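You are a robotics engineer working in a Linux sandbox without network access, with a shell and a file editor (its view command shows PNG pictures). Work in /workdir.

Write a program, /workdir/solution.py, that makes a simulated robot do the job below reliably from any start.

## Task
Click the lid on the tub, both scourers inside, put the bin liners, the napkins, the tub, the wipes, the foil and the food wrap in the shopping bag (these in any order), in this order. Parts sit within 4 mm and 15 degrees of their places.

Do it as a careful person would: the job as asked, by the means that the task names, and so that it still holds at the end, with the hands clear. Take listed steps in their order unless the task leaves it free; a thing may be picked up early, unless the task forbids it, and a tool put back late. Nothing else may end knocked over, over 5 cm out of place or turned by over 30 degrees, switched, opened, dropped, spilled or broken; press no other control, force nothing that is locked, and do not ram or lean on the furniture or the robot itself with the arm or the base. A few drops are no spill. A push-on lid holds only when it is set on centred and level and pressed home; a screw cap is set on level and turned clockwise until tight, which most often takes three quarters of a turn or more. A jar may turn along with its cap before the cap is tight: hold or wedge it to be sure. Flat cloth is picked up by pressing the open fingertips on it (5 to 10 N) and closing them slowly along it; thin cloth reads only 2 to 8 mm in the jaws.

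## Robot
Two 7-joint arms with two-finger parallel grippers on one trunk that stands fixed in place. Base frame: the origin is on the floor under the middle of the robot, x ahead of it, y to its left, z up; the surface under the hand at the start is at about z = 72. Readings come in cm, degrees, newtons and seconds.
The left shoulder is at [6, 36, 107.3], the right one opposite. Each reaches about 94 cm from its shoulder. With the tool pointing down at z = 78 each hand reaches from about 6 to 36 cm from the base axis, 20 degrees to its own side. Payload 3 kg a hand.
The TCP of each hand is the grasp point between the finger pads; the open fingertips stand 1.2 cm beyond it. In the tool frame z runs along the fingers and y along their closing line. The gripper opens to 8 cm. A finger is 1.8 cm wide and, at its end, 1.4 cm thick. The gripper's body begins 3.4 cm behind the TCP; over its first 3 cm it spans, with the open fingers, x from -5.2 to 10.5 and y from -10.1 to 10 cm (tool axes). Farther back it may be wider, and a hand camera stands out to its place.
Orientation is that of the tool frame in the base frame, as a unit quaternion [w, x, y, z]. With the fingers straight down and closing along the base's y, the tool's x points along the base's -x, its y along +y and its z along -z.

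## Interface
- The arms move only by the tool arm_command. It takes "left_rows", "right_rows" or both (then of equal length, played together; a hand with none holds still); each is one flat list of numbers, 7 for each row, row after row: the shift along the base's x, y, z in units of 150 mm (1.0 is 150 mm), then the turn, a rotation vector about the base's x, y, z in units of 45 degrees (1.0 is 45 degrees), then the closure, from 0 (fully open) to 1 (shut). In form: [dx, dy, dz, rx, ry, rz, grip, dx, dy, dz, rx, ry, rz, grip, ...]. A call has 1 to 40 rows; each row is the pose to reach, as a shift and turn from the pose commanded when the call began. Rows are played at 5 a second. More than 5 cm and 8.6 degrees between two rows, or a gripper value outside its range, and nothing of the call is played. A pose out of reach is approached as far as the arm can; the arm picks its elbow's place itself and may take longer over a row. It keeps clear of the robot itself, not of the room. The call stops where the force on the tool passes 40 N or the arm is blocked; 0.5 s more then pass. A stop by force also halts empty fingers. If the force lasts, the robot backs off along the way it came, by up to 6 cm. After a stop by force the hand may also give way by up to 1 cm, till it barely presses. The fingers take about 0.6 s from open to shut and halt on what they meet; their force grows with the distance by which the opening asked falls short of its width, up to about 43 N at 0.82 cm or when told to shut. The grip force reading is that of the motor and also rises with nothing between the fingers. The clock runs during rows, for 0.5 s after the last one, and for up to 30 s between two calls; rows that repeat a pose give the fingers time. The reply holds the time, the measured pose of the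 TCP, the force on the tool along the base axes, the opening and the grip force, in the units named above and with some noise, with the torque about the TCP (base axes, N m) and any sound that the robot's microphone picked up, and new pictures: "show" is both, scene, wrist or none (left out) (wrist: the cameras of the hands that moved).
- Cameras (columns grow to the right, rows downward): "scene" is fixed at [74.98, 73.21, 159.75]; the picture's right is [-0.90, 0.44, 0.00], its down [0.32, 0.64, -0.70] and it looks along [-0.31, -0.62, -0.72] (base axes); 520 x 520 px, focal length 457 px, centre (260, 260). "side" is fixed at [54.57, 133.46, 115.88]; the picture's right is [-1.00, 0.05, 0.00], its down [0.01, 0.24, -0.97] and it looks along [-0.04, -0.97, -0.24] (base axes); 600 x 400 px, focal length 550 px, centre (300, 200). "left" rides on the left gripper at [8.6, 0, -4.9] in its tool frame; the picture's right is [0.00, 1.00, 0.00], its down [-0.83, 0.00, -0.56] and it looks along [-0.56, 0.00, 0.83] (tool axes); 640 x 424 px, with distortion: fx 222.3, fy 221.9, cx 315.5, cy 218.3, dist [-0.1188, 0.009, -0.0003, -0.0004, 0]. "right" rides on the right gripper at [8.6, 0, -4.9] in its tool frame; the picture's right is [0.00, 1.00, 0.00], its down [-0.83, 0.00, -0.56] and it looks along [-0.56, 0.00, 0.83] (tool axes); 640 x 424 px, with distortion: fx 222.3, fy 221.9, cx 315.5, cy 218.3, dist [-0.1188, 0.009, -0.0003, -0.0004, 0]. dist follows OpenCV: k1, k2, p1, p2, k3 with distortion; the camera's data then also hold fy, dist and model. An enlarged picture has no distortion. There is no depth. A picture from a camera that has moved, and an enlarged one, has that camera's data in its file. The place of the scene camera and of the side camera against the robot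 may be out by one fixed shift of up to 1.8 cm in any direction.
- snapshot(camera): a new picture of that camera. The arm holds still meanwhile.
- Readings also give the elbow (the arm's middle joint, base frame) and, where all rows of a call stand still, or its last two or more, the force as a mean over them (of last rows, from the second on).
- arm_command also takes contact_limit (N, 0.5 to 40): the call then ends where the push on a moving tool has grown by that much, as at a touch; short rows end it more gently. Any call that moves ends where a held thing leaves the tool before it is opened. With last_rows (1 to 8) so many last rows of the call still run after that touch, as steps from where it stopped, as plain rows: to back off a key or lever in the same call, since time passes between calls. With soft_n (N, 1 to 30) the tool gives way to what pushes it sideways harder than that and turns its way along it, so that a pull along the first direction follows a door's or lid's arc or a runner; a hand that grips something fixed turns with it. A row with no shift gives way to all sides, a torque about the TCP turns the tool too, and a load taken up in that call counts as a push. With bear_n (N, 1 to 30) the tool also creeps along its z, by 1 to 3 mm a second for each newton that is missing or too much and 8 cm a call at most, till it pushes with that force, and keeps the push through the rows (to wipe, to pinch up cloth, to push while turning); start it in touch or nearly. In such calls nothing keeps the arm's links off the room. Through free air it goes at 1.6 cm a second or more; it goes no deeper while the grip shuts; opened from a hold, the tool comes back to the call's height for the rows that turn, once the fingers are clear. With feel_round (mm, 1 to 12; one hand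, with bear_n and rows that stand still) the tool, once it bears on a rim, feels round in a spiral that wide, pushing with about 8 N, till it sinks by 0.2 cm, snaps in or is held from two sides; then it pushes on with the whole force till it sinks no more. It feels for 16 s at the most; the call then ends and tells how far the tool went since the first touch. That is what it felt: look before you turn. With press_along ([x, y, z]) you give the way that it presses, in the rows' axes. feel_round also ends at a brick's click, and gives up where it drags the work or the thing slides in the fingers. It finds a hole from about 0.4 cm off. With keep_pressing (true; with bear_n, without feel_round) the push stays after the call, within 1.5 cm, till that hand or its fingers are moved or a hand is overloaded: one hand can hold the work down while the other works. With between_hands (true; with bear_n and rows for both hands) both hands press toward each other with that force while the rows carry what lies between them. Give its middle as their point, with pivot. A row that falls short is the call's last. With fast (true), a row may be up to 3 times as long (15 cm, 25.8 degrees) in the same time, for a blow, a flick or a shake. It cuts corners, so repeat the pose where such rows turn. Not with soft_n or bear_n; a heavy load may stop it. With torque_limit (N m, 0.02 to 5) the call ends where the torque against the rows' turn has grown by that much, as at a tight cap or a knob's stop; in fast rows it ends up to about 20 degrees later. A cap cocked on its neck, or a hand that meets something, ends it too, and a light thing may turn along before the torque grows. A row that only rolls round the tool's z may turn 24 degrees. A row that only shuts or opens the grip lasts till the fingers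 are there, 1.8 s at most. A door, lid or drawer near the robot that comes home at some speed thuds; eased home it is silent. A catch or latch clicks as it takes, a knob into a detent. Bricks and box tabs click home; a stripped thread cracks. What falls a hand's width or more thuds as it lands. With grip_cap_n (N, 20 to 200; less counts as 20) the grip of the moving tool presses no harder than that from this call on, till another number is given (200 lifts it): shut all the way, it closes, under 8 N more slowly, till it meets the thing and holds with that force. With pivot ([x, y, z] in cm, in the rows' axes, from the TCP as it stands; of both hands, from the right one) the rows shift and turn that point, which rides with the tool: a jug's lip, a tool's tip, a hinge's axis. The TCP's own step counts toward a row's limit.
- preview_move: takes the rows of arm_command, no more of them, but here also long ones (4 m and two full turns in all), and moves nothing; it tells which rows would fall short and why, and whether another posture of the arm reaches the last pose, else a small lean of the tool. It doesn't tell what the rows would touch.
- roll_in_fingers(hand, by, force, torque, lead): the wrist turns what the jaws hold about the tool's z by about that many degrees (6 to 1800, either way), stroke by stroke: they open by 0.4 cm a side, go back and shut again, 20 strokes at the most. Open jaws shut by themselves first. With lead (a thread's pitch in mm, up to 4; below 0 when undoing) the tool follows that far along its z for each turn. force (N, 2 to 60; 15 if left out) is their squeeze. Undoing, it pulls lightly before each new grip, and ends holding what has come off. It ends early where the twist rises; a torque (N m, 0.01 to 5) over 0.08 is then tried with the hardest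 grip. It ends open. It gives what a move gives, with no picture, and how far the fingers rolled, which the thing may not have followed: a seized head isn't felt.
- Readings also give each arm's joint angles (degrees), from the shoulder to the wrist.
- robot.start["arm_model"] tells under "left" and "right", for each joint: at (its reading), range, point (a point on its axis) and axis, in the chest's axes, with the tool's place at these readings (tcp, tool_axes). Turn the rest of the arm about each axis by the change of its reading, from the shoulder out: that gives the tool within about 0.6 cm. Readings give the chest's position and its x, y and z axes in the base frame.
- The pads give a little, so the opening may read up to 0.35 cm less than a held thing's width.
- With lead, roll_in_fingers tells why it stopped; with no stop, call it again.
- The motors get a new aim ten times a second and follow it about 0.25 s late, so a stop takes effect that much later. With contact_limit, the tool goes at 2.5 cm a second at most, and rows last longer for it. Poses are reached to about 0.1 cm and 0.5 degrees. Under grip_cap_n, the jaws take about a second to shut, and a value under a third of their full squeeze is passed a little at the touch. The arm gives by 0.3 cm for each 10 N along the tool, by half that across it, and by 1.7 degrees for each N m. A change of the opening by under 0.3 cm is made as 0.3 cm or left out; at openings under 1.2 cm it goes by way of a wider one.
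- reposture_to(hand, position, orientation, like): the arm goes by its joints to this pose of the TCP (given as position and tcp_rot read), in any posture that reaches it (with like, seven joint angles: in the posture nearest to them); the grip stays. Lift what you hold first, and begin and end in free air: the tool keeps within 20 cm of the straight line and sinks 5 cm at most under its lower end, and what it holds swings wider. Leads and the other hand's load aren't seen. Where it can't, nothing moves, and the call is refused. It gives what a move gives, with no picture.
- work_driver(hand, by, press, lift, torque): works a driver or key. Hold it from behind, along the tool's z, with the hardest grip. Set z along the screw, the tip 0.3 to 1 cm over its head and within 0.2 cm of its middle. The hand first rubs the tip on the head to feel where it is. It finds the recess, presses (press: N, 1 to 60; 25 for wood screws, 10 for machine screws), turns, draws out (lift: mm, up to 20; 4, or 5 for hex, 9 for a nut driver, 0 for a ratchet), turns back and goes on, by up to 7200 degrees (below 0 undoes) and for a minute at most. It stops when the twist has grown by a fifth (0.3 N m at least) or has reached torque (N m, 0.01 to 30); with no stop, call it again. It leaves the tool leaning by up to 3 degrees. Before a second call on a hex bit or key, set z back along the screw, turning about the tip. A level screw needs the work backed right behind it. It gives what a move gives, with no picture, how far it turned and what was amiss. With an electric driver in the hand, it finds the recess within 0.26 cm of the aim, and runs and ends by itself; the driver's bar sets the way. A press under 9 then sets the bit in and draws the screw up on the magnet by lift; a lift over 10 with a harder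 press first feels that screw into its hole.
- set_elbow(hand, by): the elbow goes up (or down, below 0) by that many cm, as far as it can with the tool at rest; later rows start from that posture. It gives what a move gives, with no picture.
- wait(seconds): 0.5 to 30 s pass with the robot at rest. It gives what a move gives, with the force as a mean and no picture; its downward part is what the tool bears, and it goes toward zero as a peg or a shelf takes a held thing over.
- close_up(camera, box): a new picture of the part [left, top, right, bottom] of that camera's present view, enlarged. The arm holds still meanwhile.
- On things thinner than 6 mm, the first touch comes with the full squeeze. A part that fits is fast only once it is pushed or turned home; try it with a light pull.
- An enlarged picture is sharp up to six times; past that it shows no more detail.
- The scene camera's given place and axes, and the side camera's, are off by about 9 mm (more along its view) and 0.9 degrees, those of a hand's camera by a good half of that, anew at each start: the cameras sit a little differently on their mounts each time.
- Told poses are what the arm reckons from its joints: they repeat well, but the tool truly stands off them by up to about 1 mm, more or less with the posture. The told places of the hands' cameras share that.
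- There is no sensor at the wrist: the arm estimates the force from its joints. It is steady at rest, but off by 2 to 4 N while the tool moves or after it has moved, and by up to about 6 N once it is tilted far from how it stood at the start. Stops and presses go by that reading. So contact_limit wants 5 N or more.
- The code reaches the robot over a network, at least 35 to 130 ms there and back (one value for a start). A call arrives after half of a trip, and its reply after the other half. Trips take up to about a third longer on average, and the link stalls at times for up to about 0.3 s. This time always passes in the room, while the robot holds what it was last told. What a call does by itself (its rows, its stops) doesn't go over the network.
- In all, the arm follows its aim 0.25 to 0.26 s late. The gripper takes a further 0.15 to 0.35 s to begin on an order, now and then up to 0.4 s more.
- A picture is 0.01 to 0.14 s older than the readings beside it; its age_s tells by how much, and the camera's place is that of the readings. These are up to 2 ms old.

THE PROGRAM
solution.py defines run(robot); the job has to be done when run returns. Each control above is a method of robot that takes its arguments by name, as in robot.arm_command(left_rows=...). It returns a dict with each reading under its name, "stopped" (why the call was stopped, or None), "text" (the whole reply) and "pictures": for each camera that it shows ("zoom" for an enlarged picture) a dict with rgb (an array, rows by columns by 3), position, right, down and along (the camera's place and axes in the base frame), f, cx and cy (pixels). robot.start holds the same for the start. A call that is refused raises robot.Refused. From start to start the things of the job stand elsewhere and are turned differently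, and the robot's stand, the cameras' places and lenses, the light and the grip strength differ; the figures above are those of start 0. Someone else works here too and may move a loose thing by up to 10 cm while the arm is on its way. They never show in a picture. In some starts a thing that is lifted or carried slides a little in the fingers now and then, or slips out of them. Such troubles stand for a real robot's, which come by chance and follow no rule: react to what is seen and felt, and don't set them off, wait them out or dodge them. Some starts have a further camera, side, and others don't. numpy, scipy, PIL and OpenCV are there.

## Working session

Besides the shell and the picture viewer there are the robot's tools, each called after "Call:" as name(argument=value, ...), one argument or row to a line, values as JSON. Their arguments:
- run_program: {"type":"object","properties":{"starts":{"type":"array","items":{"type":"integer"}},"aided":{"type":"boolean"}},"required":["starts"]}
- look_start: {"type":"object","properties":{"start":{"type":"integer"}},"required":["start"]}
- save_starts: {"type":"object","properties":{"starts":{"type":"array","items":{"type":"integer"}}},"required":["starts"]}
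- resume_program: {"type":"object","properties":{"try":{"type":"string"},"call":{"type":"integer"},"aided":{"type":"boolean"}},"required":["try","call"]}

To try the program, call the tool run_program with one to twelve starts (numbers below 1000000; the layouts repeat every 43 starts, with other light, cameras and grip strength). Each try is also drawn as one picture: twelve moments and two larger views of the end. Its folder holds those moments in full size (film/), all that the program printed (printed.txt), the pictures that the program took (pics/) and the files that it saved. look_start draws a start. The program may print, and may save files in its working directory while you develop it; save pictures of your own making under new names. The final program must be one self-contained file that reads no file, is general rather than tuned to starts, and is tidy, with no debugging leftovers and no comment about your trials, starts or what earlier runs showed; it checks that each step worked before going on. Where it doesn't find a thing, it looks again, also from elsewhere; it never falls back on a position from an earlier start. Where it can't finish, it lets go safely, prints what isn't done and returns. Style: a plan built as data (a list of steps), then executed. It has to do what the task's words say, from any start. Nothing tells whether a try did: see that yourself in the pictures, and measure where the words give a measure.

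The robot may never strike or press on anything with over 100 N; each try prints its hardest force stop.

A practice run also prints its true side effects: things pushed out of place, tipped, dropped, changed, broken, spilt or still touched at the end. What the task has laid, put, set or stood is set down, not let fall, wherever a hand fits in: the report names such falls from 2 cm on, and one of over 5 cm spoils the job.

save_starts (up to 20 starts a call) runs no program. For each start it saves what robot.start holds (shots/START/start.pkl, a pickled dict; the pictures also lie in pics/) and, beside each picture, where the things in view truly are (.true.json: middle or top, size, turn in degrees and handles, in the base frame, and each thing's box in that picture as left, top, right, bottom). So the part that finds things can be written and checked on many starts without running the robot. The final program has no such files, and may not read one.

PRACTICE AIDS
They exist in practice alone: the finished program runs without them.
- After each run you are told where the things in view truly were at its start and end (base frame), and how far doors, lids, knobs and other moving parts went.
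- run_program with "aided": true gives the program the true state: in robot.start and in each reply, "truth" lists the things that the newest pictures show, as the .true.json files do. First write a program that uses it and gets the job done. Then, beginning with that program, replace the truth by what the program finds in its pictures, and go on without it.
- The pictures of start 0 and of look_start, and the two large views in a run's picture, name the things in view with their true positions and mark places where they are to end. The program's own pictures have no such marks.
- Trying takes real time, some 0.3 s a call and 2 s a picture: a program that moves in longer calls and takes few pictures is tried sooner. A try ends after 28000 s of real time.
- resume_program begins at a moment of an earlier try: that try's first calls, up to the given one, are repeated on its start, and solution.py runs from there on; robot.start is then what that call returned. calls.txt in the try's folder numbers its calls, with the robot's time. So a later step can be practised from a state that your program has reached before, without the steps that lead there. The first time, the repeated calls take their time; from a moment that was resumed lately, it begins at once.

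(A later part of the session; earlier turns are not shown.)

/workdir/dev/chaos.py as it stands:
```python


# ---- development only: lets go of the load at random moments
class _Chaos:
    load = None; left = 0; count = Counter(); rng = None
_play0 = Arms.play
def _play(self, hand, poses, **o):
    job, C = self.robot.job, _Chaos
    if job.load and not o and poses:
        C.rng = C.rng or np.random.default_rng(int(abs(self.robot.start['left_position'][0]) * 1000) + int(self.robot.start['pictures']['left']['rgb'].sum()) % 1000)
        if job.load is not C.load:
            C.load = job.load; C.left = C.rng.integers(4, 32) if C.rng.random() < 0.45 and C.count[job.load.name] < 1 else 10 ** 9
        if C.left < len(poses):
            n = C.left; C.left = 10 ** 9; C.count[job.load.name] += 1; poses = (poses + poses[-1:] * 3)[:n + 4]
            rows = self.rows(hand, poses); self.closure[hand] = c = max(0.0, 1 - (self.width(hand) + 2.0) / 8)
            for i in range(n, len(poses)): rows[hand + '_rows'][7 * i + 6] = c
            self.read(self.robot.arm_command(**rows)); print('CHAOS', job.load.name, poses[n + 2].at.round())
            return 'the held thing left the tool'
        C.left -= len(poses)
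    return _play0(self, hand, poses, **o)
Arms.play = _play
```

View /tmp/a.png

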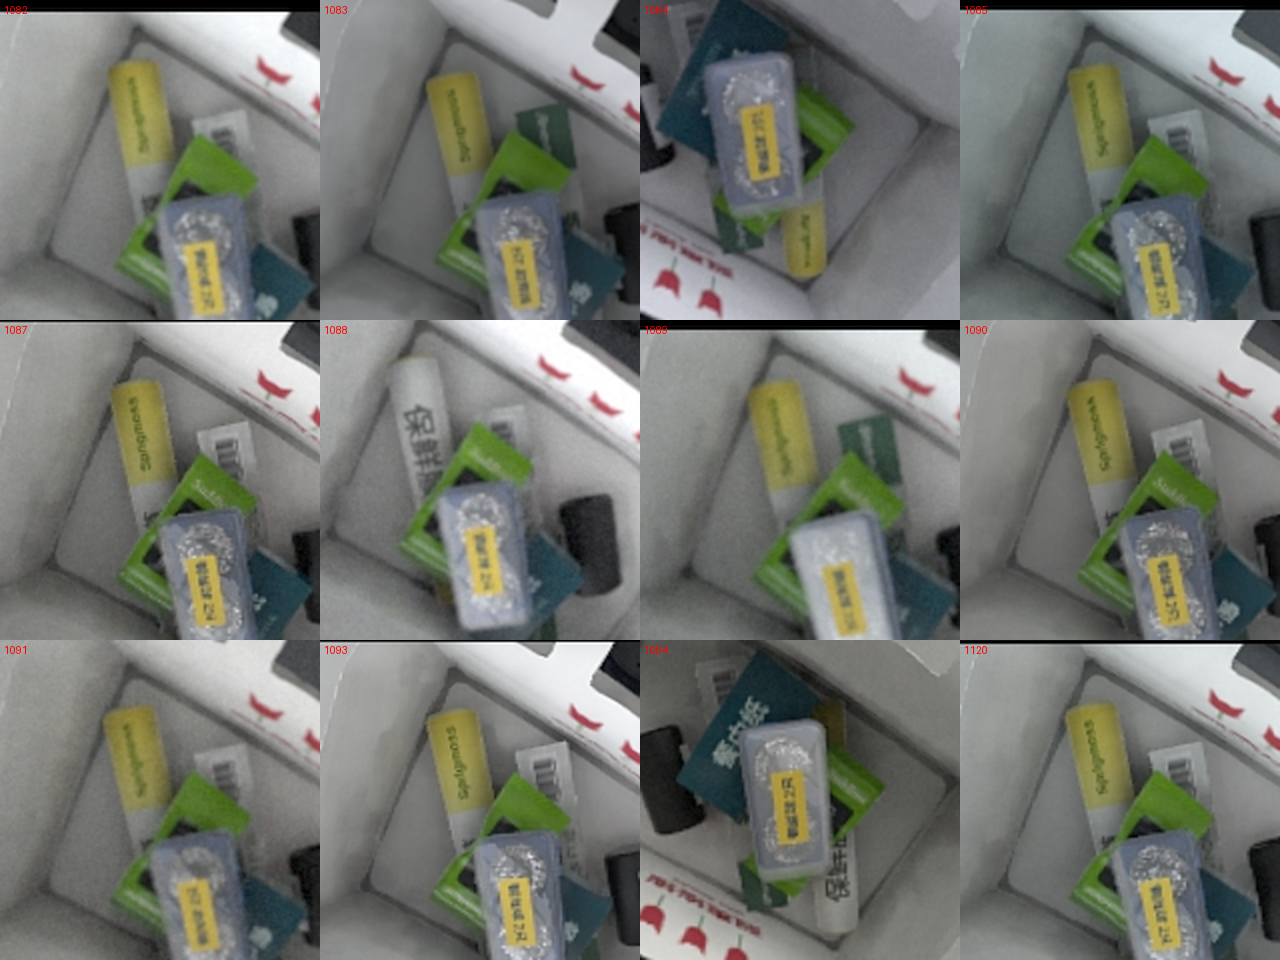

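```bash
cd /workdir; cat src/f_job.py
```

```text
# --------------------------------------------------------------------------- the job

TRIES = 5
LID_LEAD = 0.35


@dataclass(frozen=True)
class Load:
    """The thing in the working hand."""
    name: str
    solid: Solid
    grip: Grip


class Job:
    def __init__(self, robot):
        self.robot = robot
        self.world = World()
        self.arms = Arms(robot)
        self.planner = Planner(self.world, self.arms)
        self.eyes = Eyes(robot, self.world, self.arms)
        self.load = None
        self.round = 0      # how often the present step has been tried before

    # ---- getting about and finding things

    def approach(self, choose):
        """Go to the way that choose(last choice) gives, looking and choosing anew until it holds."""
        arms, way = self.arms, None
        for _ in range(8):
            last, way = way, choose(way)
            if way is None:
                return None
            hand, here = way.hand, arms.pose[way.hand]
            looked, in_bag = last and last.hand == hand, way.goal and way.goal.in_bag
            if looked and not in_bag and here.is_near(last.hover, 1.0, 5) and way.end.is_near(last.end, 1.0, 5):
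                way = replace(way, high=last.high, hover=last.hover)
            lookout = way.high if in_bag else way.hover
            if looked and here.is_near(lookout, 2.0, 10):
                arms.go(hand, lookout)
                arms.way = way
                return way
            if looked and here.is_near(way.high, 6.0, 20):
                arms.go(hand, way.high, lookout)
                arms.way = way
            elif (hand == arms.working and arms.way and lookout is way.hover
                  and self.planner.is_clear(hand, here, way.hover, self.load)):
                arms.go(hand, way.hover)
                arms.way = way
            else:
                arms.travel(hand, way.high)
                if not self.load:
                    arms.open(hand, MAX_OPENING)
            self.eyes.observe(hand, self.load)
        raise Setback('the place keeps changing')

    def look_round(self, targets, height, is_enough, slant=0.45):
        """Look down at one point after another, each time from a new side, till it is enough."""
        cameras = []
        for target in targets:
            if is_enough():
                break
            self.arms.leave()
            view = self.planner.viewpoint(target, height, slant, cameras)
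            if view:
                self.arms.travel(*view)
                cameras.append(self.eyes.observe(view[0]))
        return is_enough()

    def find(self, name):
        """Where the thing lies; one that has been lost is looked for, first where it was."""
        def is_found():
            return world.knows(name) or name not in world.unbagged()

        world = self.world
        if not world.knows(name) and not self.load:
            targets = [world.table.outer([x, y, 0]) for y, x in product((32, -32, 48, -48, 0), (-14, 14))]
            if name in world.loose:
                last = world.loose[name].centre * [1, 1, 0] + TABLE_Z * UP
                targets = [last] * 3 + sorted(targets, key=lambda target: np.linalg.norm(target - last))
                if world.bag.distance(last) < 3:
                    self.look_into_bag(is_found)
            height, slant = ((38, 0.45), (30, 0.15), (45, 0.6))[self.round % 3]
            self.look_round(targets, height, is_found, slant)
        if world.knows(name):
            return world.loose[name]
        if name in SLOTS and world.is_lost(name) and world.bag.distance(world.loose[name].centre) < -1:
            world.pack(name, world.rested_in_bag(replace(world.loose.pop(name), doubt=UNCHECKED))[0])
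            raise Setback(f'no sign of the {name}, lost over the bag, on the table: counted as in the bag')
        raise Setback(f'no sign of the {name} on the table')

    def inspect(self, name):
        """Place the thing exactly, from close by; on a later try afresh and at another slant."""
        loose, solid = self.world.loose, self.find(name)
        if self.round:
            loose[name] = replace(solid, doubt=UNCHECKED)
        self.look_round([solid.centre] * 2, 30, lambda: name not in loose or loose[name].doubt < 0.3,
                        slant=0.15 * (1 + self.round % 3))
        return self.find(name)

    def look_into_bag(self, is_enough):
        return self.look_round([self.world.bag.centre] * 3, 45, is_enough, slant=0.15)

    # ---- taking and setting down

    def take(self, name, goals, limit=np.inf):
        """Take the thing in a grip that also serves one of the goals(); False if there is none."""
        def choose(last):
            self.find(name)
            return self.planner.transfer(name, goals(), limit, last)

        way = self.approach(choose)
        if way is None:
            return False
        if not self.descend(way, name):
            raise Setback(f'the hand met something over the {name}', name)
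        if not self.arms.clasp(way.hand, KINDS[name]):
            raise Setback(f'the fingers missed the {name}', name)
        self.world.drooping = None
        solid = self.world.loose.pop(name)
        self.load = Load(name, solid, way.grip.carrying(solid))
        self.arms.play(way.hand, [way.end.raised(0.7), way.end.towards(way.near, 0.55), way.near])
        self.check_load()
        self.arms.go(way.hand, way.hover, step=2.0)
        return True

    def descend(self, way, name):
        """Lower the open fingers round the thing, after a last look; returns whether nothing was in the way."""
        self.arms.open(way.hand, way.opening)
        self.arms.go(way.hand, way.near, step=2.5)
        if self.round == 0 and self.eyes.has_moved(way.hand, name):
            raise Setback(f'the place of the {name} has changed', name)
        return self.arms.feel(way.hand, way.end) < 0.35

    def check_load(self):
        if not self.arms.holds(self.arms.working):
            raise Setback(f'the {self.load.name} slipped out')
        if self.load.name == 'closed tub' and not self.is_latched():
            raise Setback('the lid came off')

    def bring(self, goals):
        """Carry the load to just over one of the goals(); returns the way, or None."""
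        hand = self.arms.working

        def choose(_):
            self.check_load()
            return self.planner.placement(self.load.name, hand, self.load.grip, goals())

        way = self.approach(choose)
        if way:
            self.arms.go(hand, way.hover, way.near, way.end.shifted(1.5 * UP), step=2.5)
            self.check_load()
        return way

    def lower(self, way, below):
        """Lower the load till it touches or is that far below its place."""
        short = self.arms.feel(way.hand, way.end.shifted(-below * UP), step=0.25)
        if short > below + 0.7 and not self.arms.reply['stopped']:
            raise Setback(f'the arm does not reach down with the {self.load.name}')

    def let_go(self, way):
        """Open and draw back. The thin lid can stay hooked on a finger; it is then stripped off on its support."""
        arms, hand, name = self.arms, way.hand, self.load.name
        arms.open(hand, way.opening)
        self.load = None
        for _ in range(TRIES):
            arms.go(hand, way.near, step=1.5)
            arms.go(hand, way.hover, step=2.5)
            if name not in ('lid', 'closed tub') or not self.eyes.sees_lid_in_hand(hand):
                return
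            arms.go(hand, way.near, step=2.5)
            arms.feel(hand, way.end.shifted(-3.0 * UP), step=0.25)
        raise Setback(f'the {name} clings to a finger')

    def set_down(self, goals):
        """Set the load down at one of the goals(); False if the hand can reach none."""
        name = self.load.name
        way = self.bring(goals)
        if way is None:
            return False
        self.lower(way, -0.1 if KINDS[name].tilt else 0.6 if way.goal.in_bag else 0.1)
        there = replace(way.goal.solid, doubt=UNCHECKED)
        if way.goal.in_bag:
            self.world.pack(name, there)
        else:
            self.world.loose[name] = there
        self.let_go(way)
        if way.goal.in_bag:
            self.arms.leave()
        self.eyes.observe(way.hand)
        return True

    def put_aside(self):
        load = self.load
        here = load.grip.held(load.solid, self.arms.pose[self.arms.working])
        spots = self.planner.free_spots(load.name, here, tuple(SHOULDERS))
        if not self.set_down(lambda: spots) and not self.set_down(lambda: [Goal(load.solid)]):
            raise Setback(f'there is no free place for the {load.name}')

    def make_handy(self, name, hands):
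        """Move the thing to where one of the hands has free access: carry it, or else push or roll it."""
        spots = self.planner.free_spots(name, self.inspect(name), hands)
        plan = None if self.take(name, lambda: spots, limit=12.0) else self.planner.shove(name)
        if plan is None:
            if not self.load and not self.take(name, lambda: spots):
                raise Setback(f'no hand can get at the {name}', name)
            if not self.set_down(lambda: spots):
                self.put_aside()
            return
        way, stroke, gain = plan
        self.arms.travel(way.hand, way.high)
        self.arms.open(way.hand, way.opening)
        self.arms.way = way
        self.arms.go(way.hand, way.hover, way.near, step=2.5)
        if self.arms.feel(way.hand, way.end) < 0.8:
            self.arms.feel(way.hand, way.end.shifted(stroke), step=0.5, force=15)
            self.world.loose[name] = replace(self.world.loose[name].shifted(gain), doubt=UNCHECKED)
            self.arms.go(way.hand, self.arms.pose[way.hand].shifted(6 * UP - 0.5 * unit(stroke)), step=2.0)
            self.arms.way = None
        self.arms.leave()
        self.eyes.observe(way.hand)

    def fetch(self, name, goals):
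        """Get the thing into a hand that can take it to one of the goals()."""
        for _ in range(4):
            if self.take(name, goals, limit=7.0):
                return
            grip = Grip(0.0, self.find(name).size[2] / 2 - KINDS[name].depth, 0.0)
            able = [hand for hand in SHOULDERS
                    if next(self.planner.ways_to_put(name, hand, grip, goals()), None)] or list(SHOULDERS)
            if any(self.planner.is_handy(name, self.find(name), hand) for hand in able):
                break
            self.make_handy(name, able)
        if not self.take(name, goals):
            raise Setback(f'no hand can take the {name} to its place', name)

    def bring_to_tub(self, name, goals):
        """Get the tub into the open, and the thing to just over one of the goals() on it."""
        for _ in range(4):
            tub = self.find('tub')
            if not any(self.planner.is_handy('tub', tub, hand) for hand in SHOULDERS):
                self.make_handy('tub', tuple(SHOULDERS))
        self.fetch(name, goals)
        way = self.bring(goals)
        if way is None:
            raise Setback('the tub is out of reach')
        return way

    # ---- the steps of the plan

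    def survey(self):
        world = self.world
        for hand in SHOULDERS:
            self.eyes.observe(hand, picture=None if self.arms.working else self.robot.start['pictures'][hand])
        if not self.look_round([vec(50, y, TABLE_Z) for y in (0, 25, -25)], 50, lambda: world.table):
            raise Setback('no sign of the table')
        targets = [world.table.outer([x, y, 0]) for x, y in product((-9, 9), (0, 20, -20, 40, -40))]
        if not self.look_round(targets, 45, lambda: world.bag, slant=0.15):
            raise Setback('no sign of the bag')
        self.look_into_bag(lambda: world.bag.doubt < 0.5)
        for side in (-1, 1):
            self.look_round([world.table.outer([0, 33 * side, 0])], 45, lambda: False)

    def is_bag_found(self):
        return self.world.bag

    def find_things(self):
        for name in self.world.unbagged():
            self.find(name)

    def are_things_found(self):
        return all(name in self.world.loose for name in self.world.unbagged())

    def seat_scourer(self, _):
        def pockets():
            self.find('tub')
            return [Goal(world.pocket(end).shifted(0.5 * UP), beside=('tub',))
                    for end in (1, -1) if end not in world.seated.values()]

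        world = self.world
        name = next(name for name in SCOURERS if name not in world.seated)
        way = self.bring_to_tub(name, pockets)
        self.lower(way, 0.0)
        world.lose(name, way.goal.solid)
        self.let_go(way)
        self.eyes.observe(way.hand)
        self.look_round([way.goal.solid.centre] * 3, 26, lambda: name in world.seated or world.loose[name].doubt < 0.25)

    def are_seated(self, number):
        return len(self.world.seated) >= number

    def set_lid_on(self):
        """Lay the lid on the tub, a little off along it so that a known end sinks over the neck."""
        def seat():
            tub = self.find('tub')
            if not self.are_seated(len(SCOURERS)):
                raise Setback('a scourer is not in its pocket')
            return [Goal(KINDS['lid'].at(*tub.outer([LID_LEAD, 0, 0])[:2], tub.yaw, tub.top), beside=('tub',))]

        way = self.bring_to_tub('lid', seat)
        self.arms.sounds.clear()
        self.lower(way, -0.08)
        self.world.cover()
        self.let_go(way)
        self.eyes.observe(way.hand)

    def is_covered(self):
        return self.world.covered

    def over_tub(self, depth):
        """Bring a hand upright over the covered tub; returns its way down to that depth."""
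        way = self.approach(lambda _: self.planner.first_followable(
            self.planner.ways_straight_down('closed tub', self.find('closed tub'), SHOULDERS, depth)))
        if way is None:
            raise Setback('the tub is out of reach')
        return way

    def click_lid(self):
        """Work the loose lid home from either end; one that lies askew or will not go is taken off again."""
        for direction in (-1, 1):
            way = self.over_tub(2.3)
            if not self.descend(way, 'closed tub'):
                self.arms.go(way.hand, way.near, way.hover, step=2.5)
                break
            self.slide_lid(way, direction)
            self.press_lid(way)
            if self.is_latched():
                self.eyes.observe(way.hand)
                return
        way = self.over_tub(0.5)
        if not self.descend(way, 'closed tub') or not self.arms.clasp(way.hand, KINDS['lid']):
            raise Setback('the fingers missed the loose lid', 'closed tub')
        self.hold_bare_lid()
        self.arms.go(way.hand, way.near, way.hover, step=2.0)
        raise Setback('the lid does not click')

    def slide_lid(self, way, direction):
        """Centre the lid on the tub between the jaws, then slide it till it drags the tub along."""
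        arms, hand, kind, tub = self.arms, way.hand, KINDS['closed tub'], self.world.loose['closed tub']
        arms.clasp(hand, kind)
        arms.open(hand, 6.3)
        upper = way.end.shifted(1.6 * UP)
        arms.go(hand, upper, step=1.0)
        arms.clasp(hand, kind)
        slide = direction * 0.9 * heading(tub.yaw)
        arms.go(hand, upper.shifted(slide + 0.05 * UP), step=0.25)
        arms.open(hand, 6.6)
        self.world.loose['closed tub'] = replace(tub.shifted(slide), doubt=UNCHECKED)

    def press_lid(self, way):
        arms, hand, tub = self.arms, way.hand, self.world.loose['closed tub']
        top = replace(way.end, at=tub.outer([0, 0, tub.size[2] / 2 + FINGERTIP]))
        arms.go(hand, top.shifted(1.5 * UP), step=1.5)
        arms.open(hand, 3.0)
        arms.go(hand, top.shifted(0.6 * UP), step=0.5)
        for force in (24, 36):
            if not self.is_latched():
                arms.feel(hand, top.shifted(-1.5 * UP), step=0.12, force=force)
                arms.go(hand, top.shifted(0.9 * UP), step=0.5)
        arms.go(hand, way.hover, step=2.5)
        arms.open(hand, MAX_OPENING)

    def hold_bare_lid(self):
        """Note that the hand has the lid without the tub."""
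        self.world.uncover()
        lid = self.world.loose.pop('lid')
        self.load = Load('lid', lid, Grip(0.0, lid.size[2] / 2 - KINDS['lid'].depth, 0.0))

    def is_latched(self):
        return self.world.covered and self.arms.sounds[-1:] == ['snap']

    def look_at_handles(self):
        self.world.drooping = None
        self.look_into_bag(lambda: self.world.drooping is not None)

    def fold_handle_out(self):
        world, arms = self.world, self.arms
        world.bag = replace(world.bag, doubt=UNCHECKED)
        self.look_at_handles()
        if not world.drooping:
            return
        plan = self.planner.handle_arc(world.drooping[0])
        if plan is None:
            raise Setback('no hand reaches the handle')
        hand, (above, pinch, *arc, clear) = plan
        arms.travel(hand, above)
        arms.open(hand, 5.6)
        arms.go(hand, pinch, step=2.5)
        arms.shut(hand)
        arms.play(hand, [pose for a, b in zip([pinch] + arc, arc) for pose in between(a, b, 2.0, 7.0)])
        arms.open(hand, MAX_OPENING)
        arms.go(hand, clear, step=2.5)
        world.bag = replace(world.bag, doubt=UNCHECKED)
        self.look_at_handles()

    def is_opening_free(self):
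        return self.world.drooping == [] or not self.world.loose

    def put_in_bag(self, name):
        """Set the thing down in its place; one that has fallen into the bag is taken up again for that."""
        def places():
            return self.planner.bag_goals(name, leeway=self.round)

        if not self.world.is_in_bag(self.find(name)):
            self.fetch(name, places)
        elif self.round == TRIES - 1 or not self.take(name, places):
            self.world.pack(name, self.world.loose.pop(name))
            print(f'Fallen into the bag, where no hand gets at it: the {name}')
            return
        if not self.set_down(places):
            raise Setback(f'there is no way into the bag for the {name} in this grip')
        self.look_at_handles()
        if not self.look_into_bag(lambda: self.world.packed[name].doubt < UNCHECKED):
            print(f'Set down in the bag, but not to be made out there: the {name}')

    def is_bagged(self, name):
        return name in self.world.packed

    # ---- carrying the plan out

    def lose_load(self):
        load, self.load = self.load, None
        self.world.lose(load.name, load.grip.held(load.solid, self.arms.pose[self.arms.working]))

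    def recover(self):
        """After a setback: hold nothing, stand clear and see what has happened."""
        arms, hand, load = self.arms, self.arms.working, self.load
        if hand is None:
            return
        if load and (not arms.holds(hand) or load.name == 'closed tub' and not self.is_latched()):
            self.lose_load()
            if arms.holds(hand):
                self.hold_bare_lid()
        if self.load:
            self.put_aside()
        arms.open(hand, max(arms.width(hand), arms.way.opening) if arms.way else MAX_OPENING)
        arms.leave()
        arms.open(hand, MAX_OPENING)
        self.eyes.observe(hand)

    def withdraw(self):
        """Park the working hand; anything still in it is first lowered onto what lies beneath."""
        arms, hand = self.arms, self.arms.working
        if hand is None:
            return
        if self.load:
            arms.feel(hand, arms.pose[hand].level_with(TABLE_Z + FINGERTIP), step=0.5)
            arms.open(hand, MAX_OPENING)
            self.lose_load()
            arms.way = None
        arms.leave()
        arms.go(hand, PARKED[hand])

    def attempt(self, action, *arguments):
        """Whether the action ran through. Any fault counts as a setback, so that a load is still set down."""
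        try:
            action(self, *arguments)
            return True
        except Exception as setback:
            print(f'Setback: {setback}')
            suspect = getattr(setback, 'suspect', None)
            if suspect in self.world.loose:
                self.world.lose(suspect, self.world.loose[suspect])
            return False

    def carry_out(self, plan):
        """Work on the first step that is not done till none is left; returns those not done."""
        def undone():
            return [step for step in plan if not step.is_done(self, *step.arguments)]

        tries = Counter()
        while True:
            step = next((step for step in undone() if step.vital or tries[step] < TRIES), None)
            if step is None or tries[step] == TRIES:
                return undone()
            self.round = tries[step]
            tries[step] += 1
            if not self.attempt(step.action, *step.arguments):
                if not any(self.attempt(Job.recover) for _ in range(TRIES)):
                    return undone()


@dataclass(frozen=True)
class Step:
    title: str
    action: object
    is_done: object
    arguments: tuple = ()
    vital: bool = True      # whether the later steps have to wait for it


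PLAN = [
    Step('find the bag', Job.survey, Job.is_bag_found),
    Step('find the things', Job.find_things, Job.are_things_found, vital=False),
    Step('seat the first scourer', Job.seat_scourer, Job.are_seated, (1,)),
    Step('seat the second scourer', Job.seat_scourer, Job.are_seated, (2,)),
    Step('set the lid on the tub', Job.set_lid_on, Job.is_covered),
    Step('click the lid home', Job.click_lid, Job.is_latched),
    Step('fold the handles out of the way', Job.fold_handle_out, Job.is_opening_free, vital=False),
    *(Step(f'bag the {name}', Job.put_in_bag, Job.is_bagged, (name,), vital=False) for name in SLOTS),
]


def run(robot):
    job = Job(robot)
    for _ in range(2):      # what was hemmed in or hidden may be free once other things are gone
        undone = job.carry_out(PLAN)
        if not job.attempt(Job.withdraw) or not undone:
            break
    print('Not done: ' + '; '.join(step.title for step in undone) if undone else 'Done.')
```

```bash
cd /workdir; cat src/c_planner.py
```

```text
# --------------------------------------------------------------------------- planning

@dataclass(frozen=True)
class Grip:
    """How the hand sits on a level thing: along it, over its middle, and leaning."""
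    along: float
    rise: float
    pitch: float
    tilt: float = 0.0       # how much further the hand leans once the thing is lifted

    def carrying(self, solid):
        """The grip on a level stand-in for the tilted thing, which reaches as low as its low end."""
        along, _, rise = about(1, self.tilt) @ vec(self.along, 0, self.rise)
        return Grip(along, rise + solid.size[0] / 2 * np.sin(np.radians(abs(self.tilt))), self.pitch + self.tilt)

    def offset(self, yaw, roll):
        return about(2, yaw) @ about(0, roll) @ vec(self.along, 0, self.rise)

    def pose(self, solid, yaw, roll=0.0):
        return Pose(solid.centre + self.offset(yaw, roll), yaw, self.pitch, roll)

    def held(self, solid, pose):
        """Where the solid is with the hand at that pose."""
        return replace(solid, centre=pose.at - self.offset(pose.yaw, pose.roll), yaw=pose.yaw)


@dataclass(frozen=True, eq=False)
class Goal:
    """A place for a thing; `beside` names the things that it is meant to touch there."""
    solid: Solid
    cost: float = 0.0
    in_bag: bool = False
    beside: tuple = ()


@dataclass(frozen=True, eq=False)
class Way:
    """Four poses that lead from the travel height down to a thing or its place."""
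    cost: float
    hand: str
    high: Pose
    hover: Pose
    near: Pose
    end: Pose
    opening: float
    grip: Grip = None
    goal: Goal = None

    @property
    def poses(self):
        return [self.high, self.hover, self.near, self.end]


SHIFTS = (0.0, 1.2, -1.2, 3.0, -3.0, 5.0, -5.0)
PITCHES = (0, 15, -15, 28, -28, 34, 40, 50)
ASKEW = list(product((0, 24, -24, 12, -12), (0, 12, -12)))       # turns and rolls off square to a box
ROLLS = (0, 10, -10, 20, -20, 29, -29)
SIDESTEPS = [vec(0, 0, 0)] + [8.0 * heading(angle) for angle in range(0, 360, 45)]
ROLLING_STROKE, ROLLING_GAIN = 8.0, 2.7      # a stroke over the top of a roll, and how far that rolls it
# The way of the fingers that fold a handle out: distance inside its wall, height and lean of the hand.
# Close to the shoulder the hand has to lean, and so to end higher. It must not turn: a twisted strap snags.
HANDLE_LIFT = [(14.5, 100, 20), (14.5, 85.4, 20), (10, 93, 18)]
HANDLE_ENDINGS = ([(4, 97.5, 14), (-2, 98, 10), (-7, 95, 5), (-10, 91, 0), (-11, 88, 0), (-9, 102, 0)],
                  [(4, 97.5, 22), (-2, 98, 30), (-6.5, 96.8, 37), (-10, 94.5, 42), (-5, 102, 42)])


def tightness(clearance, least=0.05):
    return 4.0 * max(0.0, 1.2 - clearance) ** 2 if clearance > least else np.inf


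def effort(hand, poses):
    strain = max(pose.strain(hand) for pose in poses)
    return 2.0 * strain ** 6 if strain < 1.0 else np.inf


def cheapest_first(rough, work_out, limit=np.inf):
    """Yield (cost, result) by rising cost, working out no more options than that takes.

    Rough is a list, or a rising stream, of (part of the cost, option); work_out gives (the rest, result).
    """
    heap = []
    if isinstance(rough, list):
        rough = sorted(rough, key=itemgetter(0))
    for order, (part, option) in enumerate(chain(rough, [(np.inf, None)])):
        while heap and heap[0][0] <= part:
            yield heapq.heappop(heap)[::2]
        if part >= limit:
            return
        rest, result = work_out(option)
        if part + rest < limit:
            heapq.heappush(heap, (part + rest, order, result))


def between(start, end, spacing=3.5, angle=15.0):
    distance, turn = start.away_from(end)
    steps = int(np.ceil(max(distance / spacing, turn / angle, 1.0)))
    return [start.towards(end, (i + 1) / steps) for i in range(steps)]


class Planner:
    """Chooses hands, grips and ways that stay clear of everything the world knows of."""

    def __init__(self, world, arms):
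        self.world, self.arms = world, arms

    def detour(self, hand, pose):
        distance, turn = self.arms.pose[hand].away_from(pose.wound(hand))
        return 0.004 * distance + 0.002 * turn

    def swept(self, hand, poses, opening, load=None):
        """Points of the hand, and of the (grip, solid) that it holds, at all the poses."""
        points = [part for pose in poses for part in (pose.body(hand), pose.fingers(opening))]
        if load:
            points += [load[0].held(load[1], pose).surface() for pose in poses]
        return np.vstack(points)

    def crowding(self, points, ignored):
        """Cost of coming close to things; the bag gives a little, where nothing else will do."""
        off_bag = gap(points, [self.world.bag]) - 0.3
        return max(tightness(gap(points, self.world.obstacles('bag', *ignored))),
                   -0.3 * off_bag if 'bag' in ignored else tightness(off_bag, least=-1.6))

    def brushing(self, points):
        """Cost of coming close to the handles, which give way."""
        depth = 0.0
        for handle in self.world.handles():
            level = handle.inner(points[(points[:, 2] > handle.bottom) & (points[:, 2] < handle.top + 3)])
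            depth = (handle.size[:2] / 2 + 1.0 - np.abs(level[:, :2])).min(1).max(initial=depth)
        return 0.5 * depth + 0.1 * depth ** 2

    def way_down(self, hand, end, opening, ignored, load=None):
        """The best way from the travel height to a pose near the table."""
        def work_out(option):
            step, unwind = option
            near = replace(end.raised(3.6), pitch=end.pitch + (load[0].tilt if load else 0.0))
            hover = replace(near, at=near.at + 3.6 * UP + step, yaw=near.yaw - unwind)
            high = hover.level_with(TRAVEL_Z)
            poses = [end, near] + between(near, hover) + between(hover, high)
            cost = effort(hand, poses)
            if cost < np.inf:
                points = self.swept(hand, poses[2:], opening, load)
                cost += self.crowding(points, ignored) + 0.5 * self.brushing(end.body(hand))
                cost += 1.5 * self.brushing(self.swept(hand, [hover] + between(hover, high), opening, load))
            return cost, (high, hover, near, end)

        twist = end.twist(hand)
        unwinds = (0.0, 20 * np.sign(twist)) if abs(twist) > 135 else (0.0,)
        rough = [(0.5 * step.any() + 0.04 * abs(unwind), (step, unwind)) for step in SIDESTEPS for unwind in unwinds]
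        cost, poses = next(cheapest_first(rough, work_out), (np.inf, [end] * 4))
        return Way(cost, hand, *poses, opening)

    def way_on_table(self, hand, grip, solid, end, ignored):
        """The way to take a solid from the table or to set it down there."""
        skew = 0.0 if solid.size[0] == solid.size[1] else nearest_turn(end.yaw - solid.yaw, 0, 180)
        askew = np.radians(np.hypot(skew, 0 if solid.roll else end.roll))
        width = solid.size[1] / np.cos(askew) + 1.8 * np.tan(askew)
        body, fingers = end.body(hand), end.fingers(width)
        over_table = (fingers[:, 2].min() - TABLE_Z - 0.12) / max(0.01, np.sin(np.radians(abs(end.roll))))
        beside = gap(fingers, self.world.obstacles(*ignored))
        slack = min(1.3, (MAX_OPENING - width) / 2, beside / 2 + 0.1, over_table)
        clearance = min(gap(body, [solid]) + 0.4, body[:, 2].min() - TABLE_Z)
        cost = max(self.crowding(body, ignored), tightness(clearance)) + tightness(slack + 0.15)
        if abs(skew) > 1:       # the closing jaws swing the thing square, into whatever is there
            cost += 0.4 * min(0.0, gap(grip.held(solid, end).surface(), self.world.obstacles(*ignored))) ** 2
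        if cost == np.inf or slack < 0.25:
            return Way(np.inf, hand, *[end] * 4, width)
        way = self.way_down(hand, end, width + 2 * slack, ignored, (grip, solid))
        return replace(way, cost=way.cost + cost, grip=grip)

    def way_in_bag(self, hand, grip, solid, end):
        """The way to set a solid down in the bag: in through the middle, then aside."""
        opening = solid.size[1] + 0.7
        contents = self.world.contents()
        body, fingers = end.body(hand), end.fingers(opening)
        outline = np.vstack([body, fingers, solid.surface()])
        clearance = min(self.world.room_in_bag(outline), gap(body, contents + [solid]) + 0.2,
                        gap(fingers, contents) + 0.4, body[:, 2].min() - TABLE_Z - BAG_FLOOR)
        if clearance < 0.05:
            return Way(np.inf, hand, *[end] * 4, opening)
        inward = (self.world.bag.centre - solid.centre) * [1, 1, 0]
        step = max((inward * part for part in (0.0, 0.15, 0.3)),
                   key=lambda step: self.world.room_in_bag(outline + step))
        clear_of = max([solid.bottom] + [other.top for other in contents])
        near = end.shifted(UP * max(2.0, clear_of + 0.8 - solid.bottom))
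        hover = near.shifted(step + UP)
        high = hover.level_with(TRAVEL_Z)
        cost = tightness(clearance) + effort(hand, [high, hover, end])
        return Way(cost, hand, high, hover, near, end, opening, grip)

    def way_to_fallen(self, hand, grip, solid, end):
        """The way to take a solid in the bag: like setting it down, but from higher and with wider jaws."""
        way = self.way_in_bag(hand, grip, solid, end)
        slack = np.clip(gap(end.fingers(solid.size[1]), self.world.contents()), 0.7, 2.0)
        return replace(way, hover=way.hover.shifted(4.0 * UP), near=way.near.shifted(1.5 * UP),
                       opening=solid.size[1] + slack)

    def ways_to_put(self, name, hand, grip, goals):
        """Ways to set down the thing as it is held, the best first."""
        def work_out(option):
            goal, flip, roll = option
            end = grip.pose(goal.solid, goal.solid.yaw + flip, roll).wound(hand)
            if end.strain(hand) > 1.0:
                return np.inf, None
            if goal.in_bag:
                way = self.way_in_bag(hand, grip, goal.solid, end)
            else:
                way = self.way_on_table(hand, grip, goal.solid, end, (name,) + goal.beside)
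            return way.cost + self.detour(hand, end), replace(way, goal=goal)

        rough = [(goal.cost + 0.01 * abs(roll), (goal, flip, roll))
                 for goal, flip in product(goals, (0, 180))
                 for roll in (ROLLS if goal.solid.roll and goal.in_bag else (0,))]
        return (replace(way, cost=cost) for cost, way in cheapest_first(rough, work_out))

    def ways_to_take(self, name, solid, exact=False, like=None, limit=np.inf):
        """Ways to take the thing, the best first; `like` keeps to the grip of an earlier way.

        A thing taken askew stays partly so in the jaws, which will not do where its place is to be exact.
        """
        def work_out(option):
            hand, grip, yaw, roll, skew = option
            end = replace(grip.pose(solid, yaw, roll), yaw=yaw + skew).wound(hand)
            if end.strain(hand) > 1.0:
                return np.inf, None
            if is_fallen:
                way = self.way_to_fallen(hand, grip, solid, end)
            else:
                way = self.way_on_table(hand, grip, solid, end, ignored)
            return way.cost + self.detour(hand, end), way

        kind, is_round, is_fallen = KINDS[name], name in SCOURERS, self.world.is_in_bag(solid)
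        ignored = (name, 'bag') if self.world.is_on_wall(solid) else (name,)
        yaws = range(0, 360, 30) if is_round else (solid.yaw, solid.yaw + 180)
        shifts = [shift for shift in SHIFTS if abs(shift) <= max(solid.size[0] / 2 - 2.45, 0)]
        pitches = [pitch for pitch in PITCHES if pitch >= 0 or solid.size[0] / 2 < CAMERA_AT[0]]
        styles = [(0.0, 0, kind.tilt), (0.0, 0, -kind.tilt)] if kind.tilt else list(product(shifts, pitches, (0.0,)))
        twists = [(0, 0)] if exact or is_round or is_fallen or kind.tilt else ASKEW
        if solid.roll:
            twists = list(product((0,) if exact else (0, 24, -24), ROLLS))
        rough = []
        for hand, (shift, pitch, tilt), (skew, roll) in product(SHOULDERS, styles, twists):
            askew = np.hypot(skew, 0 if solid.roll else roll)
            grip = Grip(shift, solid.size[2] / 2 - kind.depth + 0.3 * bool(askew), pitch, tilt)
            if like is None or (hand, grip) == (like.hand, like.grip):
                cost = 0.04 * abs(pitch) + 0.03 * abs(roll) + (0.3 + 0.75 * kind.fins) * abs(shift) + 0.15 * askew
                rough += [(cost + 0.3 * (hand != self.arms.working), (hand, grip, yaw, roll, skew)) for yaw in yaws]
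        return cheapest_first(rough, work_out, limit)

    def first_followable(self, ways, lead=()):
        """The first way that the arm can really follow; ways like a refused one are passed over."""
        refused = []
        for way in islice(ways, 60):
            if any(way.hand == other.hand and way.end.is_near(other.end, 8.0, 15.0) for other in refused):
                continue
            if self.arms.can_follow(way.hand, [*lead, *way.poses]):
                return way
            refused.append(way)
            if len(refused) == 6:
                break
        return None

    def transfer(self, name, goals, limit=np.inf, like=None):
        """The best way to take the thing such that it can go on to a goal, or None."""
        @lru_cache(maxsize=None)
        def onward(hand, grip):
            put = next(self.ways_to_put(name, hand, grip.carrying(solid), goals), None)
            return put.cost if put else np.inf

        solid, bound = self.world.loose[name], like.cost + 1.5 if like else limit
        takes = self.ways_to_take(name, solid, any(goal.in_bag or goal.beside for goal in goals), like, bound)
        for cost, take in islice(cheapest_first(takes, lambda way: (onward(way.hand, way.grip), way), bound), 12):
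            if self.arms.can_follow(take.hand, take.poses) and self.first_followable(
                    self.ways_to_put(name, take.hand, take.grip.carrying(solid), goals), take.poses + [take.high]):
                return replace(take, cost=cost)
        return self.transfer(name, goals, limit) if like else None

    def placement(self, name, hand, grip, goals):
        return self.first_followable(self.ways_to_put(name, hand, grip, goals))

    def ways_straight_down(self, name, solid, hands, depth):
        """Upright ways onto the middle of the solid, the best first."""
        grip = Grip(0.0, solid.size[2] / 2 - depth, 0.0)
        ends = [(hand, grip.pose(solid, solid.yaw + flip).wound(hand)) for hand in hands for flip in (0, 180)]
        ways = [self.way_on_table(hand, grip, solid, end, (name,)) for hand, end in ends if end.strain(hand) < 1]
        return sorted((way for way in ways if way.cost < np.inf),
                      key=lambda way: way.cost + self.detour(way.hand, way.end))

    def bag_goals(self, name, leeway):
        """Steady places in the bag: close to the thing's slot (leeway 0), round about it (1) or anywhere (2)."""
        solid, (x, y, yaw, height) = KINDS[name].at(0, 0, 0), SLOTS[name]
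        steps = range(-3, 4) if leeway else (0, 1, -1)
        places = [(x + 0.8 * i, y + 0.8 * j, yaw + 7 * k) for i, j, k in product(steps, repeat=3)]
        if leeway > 1:
            places = product(np.arange(-4.5, 5, 1.5), np.arange(-9, 9.1, 1.5), range(0, 180, 15))
        goals = []
        for u, v, angle in places:
            there = self.world.from_bag(replace(solid, centre=vec(u, v, 0), yaw=angle))
            if self.world.room_in_bag(there.surface(50.0)) < 0.2:
                continue
            there, slope, margin = self.world.rested_in_bag(there)
            over = max(0.0, there.bottom - TABLE_Z - BAG_FLOOR - height)
            off = np.hypot(u - x, v - y) + 0.1 * abs(nearest_turn(angle, yaw, 180) - yaw)
            cost = min(1.2 * off, 3.0) + over + 5.0 * slope + tightness(margin / 1.6)
            if cost < np.inf and slope < 0.27 and there.top < self.world.bag.top - 1:
                goals.append(Goal(there, cost, in_bag=True))
        goals = sorted(goals, key=lambda goal: goal.cost)[:60]
        if leeway < 2 and not any(goal.cost < 3.0 for goal in goals):
            goals += self.bag_goals(name, leeway + 1)
        return goals

    def is_handy(self, name, solid, hand):
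        """Whether that hand can come straight down on the solid with room to spare."""
        return any(way.cost < 1.5 and way.end.strain(hand) < 0.8
                   for way in self.ways_straight_down(name, solid, [hand], KINDS[name].depth))

    def free_spots(self, name, solid, hands):
        """Places on the table, near where the solid is, that are handy for one of the hands."""
        def work_out(there):
            free = (self.world.on_table(there, 2.5)
                    and gap(there.surface(), self.world.obstacles(name)) > 2.5
                    and any(self.is_handy(name, there, hand) for hand in hands))
            return (0.0 if free else np.inf), there

        table = self.world.table
        xs, ys = (np.arange(-half + 6, half - 5, 4.0) for half in table.size[:2] / 2)
        rough = []
        for x, y, yaw in product(xs, ys, range(0, 180, 30)):
            there = replace(solid, centre=table.outer([x, y, solid.size[2] / 2]), yaw=yaw)
            rough.append((0.04 * np.linalg.norm((there.centre - solid.centre)[:2]), there))
        return [Goal(there, cost) for cost, there in islice(cheapest_first(rough, work_out), 80)]

    def pushing_pose(self, name, side, turn, pitch):
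        """The pose and opening that push the thing towards that side: from behind, or from inside the tub."""
        solid = self.world.loose[name]
        depth, face = solid.size[1::-1] if side % 180 else solid.size[:2]
        height = solid.size[2] * 0.85 if solid.roll else max(2.3, solid.size[2] * 0.6)
        pose = Pose(solid.centre, solid.yaw + turn, pitch).level_with(TABLE_Z + height)
        if name == 'tub' and not self.world.seated and turn % 180:
            return pose.shifted(0.022 * pitch * heading(pose.yaw) - 0.3 * UP), 3.4
        opening = 0.5 if (turn - side) % 180 else min(4.8, face - 3.0)
        fingers, direction = pose.fingers(opening), heading(solid.yaw + side)
        ahead = (fingers[fingers[:, 2] < solid.top + 0.4] - pose.at) @ direction
        return pose.shifted(-(depth / 2 + ahead.max(initial=0.0) + 0.25) * direction), opening

    def rolling_pose(self, name, side, turn, pitch):
        """The pose and opening from which the fingertips, drawn over a roll, roll it towards that side."""
        solid, opening = self.world.loose[name], 3.0
        pose, direction = Pose(solid.centre, solid.yaw + turn, pitch), heading(solid.yaw + side)
        lowest = min(pose.fingers(opening), key=itemgetter(2))
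        behind = solid.size[1] / 2 + (lowest - solid.centre) @ direction
        return pose.shifted((solid.top - 0.25 - lowest[2]) * UP - behind * direction), opening

    def shove(self, name):
        """A way down to the thing, a stroke that makes it easier to take, and how far it follows; or None."""
        world, solid = self.world, self.world.loose[name]

        @lru_cache(maxsize=None)
        def onward(side, length):
            there = solid.shifted(length * heading(solid.yaw + side))
            outline = there.surface(1.5)
            if length and not (world.on_table(there, 1.0) and gap(outline, [world.bag] + world.furniture()) > 0.2):
                return np.inf
            jostling = max(0.0, 0.5 - gap(outline, world.others(name)))
            return 2.0 * jostling + next(self.ways_to_take(name, there), (np.inf,))[0]

        def work_out(option):
            hand, end, opening, side, length, rolling = option
            stroke, gain = np.outer((ROLLING_STROKE, ROLLING_GAIN) if rolling else (length, length),
                                    heading(solid.yaw + side))
            body = end.body(hand)
            points = np.vstack([body, end.fingers(opening)])
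            passed = np.vstack([points + stroke * part for part in (0.0, 0.5, 1.0)] + [points + stroke + 6 * UP])
            cost = effort(hand, [end.shifted(stroke)]) + 0.3 * self.crowding(passed, (name,))
            cost += 0.3 * tightness(min(body[:, 2].min() - TABLE_Z - 0.3, gap(body, [solid])))
            if cost == np.inf or not onward(side, length) < onward(0, 0.0) - 1.0:
                return np.inf, None
            way = self.way_down(hand, end, opening, (name,))
            return cost + 0.5 * way.cost + onward(side, length), (way, stroke, gain)

        rough, quarters = [], range(0, 360, 90)
        for side, turn, pitch, rolling in product(quarters, quarters, (0, 15, -15, 25, -25, 35), (False, True)):
            if rolling and not (solid.roll and side % 180 and turn % 180):
                continue
            end, opening = (self.rolling_pose if rolling else self.pushing_pose)(name, side, turn, pitch)
            for hand, length in product(SHOULDERS, (4.0, 6.0, 8.5, 11.5)):
                if end.strain(hand) < 1.0:
                    cost = 0.02 * abs(pitch) + 0.15 * length + 1.5 * (opening < 1 or rolling)
                    rough.append((cost, (hand, end.wound(hand), opening, side, length, rolling)))
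        for _, (way, stroke, gain) in islice(cheapest_first(rough, work_out), 8):
            if self.arms.can_follow(way.hand, way.poses + [way.end.shifted(stroke)]):
                return way, stroke, gain
        return None

    def handle_arc(self, wall):
        """A hand and the poses that swing the handle of that wall from over the opening to outside."""
        bag = replace(self.world.bag, yaw=self.world.bag.yaw + 90 - 90 * wall)
        rough = []
        for hand, side, pitch, (cost, ending) in product(SHOULDERS, (1, -1), (0, 20, -20), enumerate(HANDLE_ENDINGS)):
            start = Pose(bag.centre, bag.yaw + 90 * side, pitch, 20 * side).wound(hand)
            poses = [replace(start, at=bag.outer([x - bag.size[0] / 2, 0, z - bag.centre[2]]), roll=lean * side)
                     for x, z, lean in HANDLE_LIFT + ending]
            rough.append((cost + effort(hand, poses) + 0.1 * abs(pitch) + self.detour(hand, poses[0]), (hand, poses)))
        options = (option for _, option in cheapest_first(rough, lambda option: (0.0, option)))
        return next((option for option in options if self.arms.can_follow(*option)), None)

    def viewpoint(self, target, height, slant, avoid):
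        """A hand and a pose that look down at the target, away from earlier camera places."""
        rough = []
        for hand, back, yaw in product(SHOULDERS, (0.15, 0.3, 0.45, 0.6), range(0, 360, 30)):
            camera = vec(target[0], target[1], TABLE_Z + height) - back * height * heading(yaw)
            pose = Pose(camera - about(2, yaw) @ FINGERS_DOWN @ CAMERA_AT, yaw).wound(hand)
            cost = effort(hand, [pose]) + 4 * abs(back - slant) + 2 * self.detour(hand, pose)
            cost += 0.3 * (hand != self.arms.working)
            cost += sum(0.15 * max(0.0, 20.0 - np.linalg.norm(camera - other)) for other in avoid)
            rough.append((cost, (hand, pose, camera)))

        def work_out(option):
            hand, pose, camera = option
            cost = 0.0
            if self.world.table:
                cost += tightness(gap(pose.body(hand), self.world.furniture()) - 2.0)
            if self.world.bag and self.world.bag.distance(target) > 0:
                sight = camera + np.linspace(0, 0.9, 30)[:, None] * (target - camera)
                cost += 1.5 * max(0.0, 2.0 - gap(sight, [self.world.bag]))
                cost += 0.4 * max(0.0, 2.0 - gap(sight, self.world.handles()))
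            return cost, (hand, pose)

        options = (option for _, option in islice(cheapest_first(rough, work_out), 8))
        return next(((hand, pose) for hand, pose in options if self.arms.can_follow(hand, [pose])), None)

    def is_clear(self, hand, start, end, load):
        """Whether the hand may go straight from one pose to the other."""
        poses = between(start, end)
        points = self.swept(hand, poses, self.arms.width(hand), load and (load.grip, load.solid))
        return (effort(hand, poses) < np.inf and gap(points, self.world.obstacles()) > 1.0
                and gap(points, self.world.handles()) > 0.5)
```

```bash
cd /workdir; cat dev/mc2.py; cat dev/build.sh; ls runs | tail -15; cat runs/*123*1089*/printed.txt 2>/dev/null | head
```

```text
import sys; sys.path.insert(0,'/workdir/dev')
import mc, numpy as np
M=mc.M
mc.Eyes.has_moved=lambda s,h,n: False
mc.Eyes.sees_lid_in_hand=lambda s,h: False
d=M.Job.descend
def d2(s,way,name):
    so=s.world.loose[name]; skew=M.nearest_turn(way.end.yaw-so.yaw,0,180)
    if name not in M.SCOURERS and abs(skew)>5:
        sq=way.grip.held(so,way.end).surface(1.0)
        print(f'ASKEW {name} {skew:.0f} c{way.cost:.0f} bag {M.gap(sq,[s.world.bag]):.1f} oth {M.gap(sq,s.world.others(name)):.1f}')
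    return d(s,way,name)
M.Job.descend=d2
for n in range(int(sys.argv[1]),int(sys.argv[2])): mc.run(mc.layout(n),n)
#!/bin/bash
# build.sh aided|trace|final
cd /workdir
case $1 in
 aided) cat src/[a-d]_*.py dev/aided_eyes.py src/f_*.py dev/trace.py > ${2:-solution.py};;
 trace) cat src/[a-f]_*.py dev/trace.py > ${2:-solution.py};;
 chaos) cat src/[a-f]_*.py dev/trace.py dev/chaos.py > ${2:-solution.py};;
 final) cat src/[a-f]_*.py > ${2:-solution.py};;
esac
122_start1079
122_start1080
122_start1081
123_start1082
123_start1083
123_start1084
123_start1085
123_start1087
123_start1088
123_start1089
123_start1090
123_start1091
123_start1093
123_start1094
123_start1120
Setback: the hand met something over the second scourer
Done.
```

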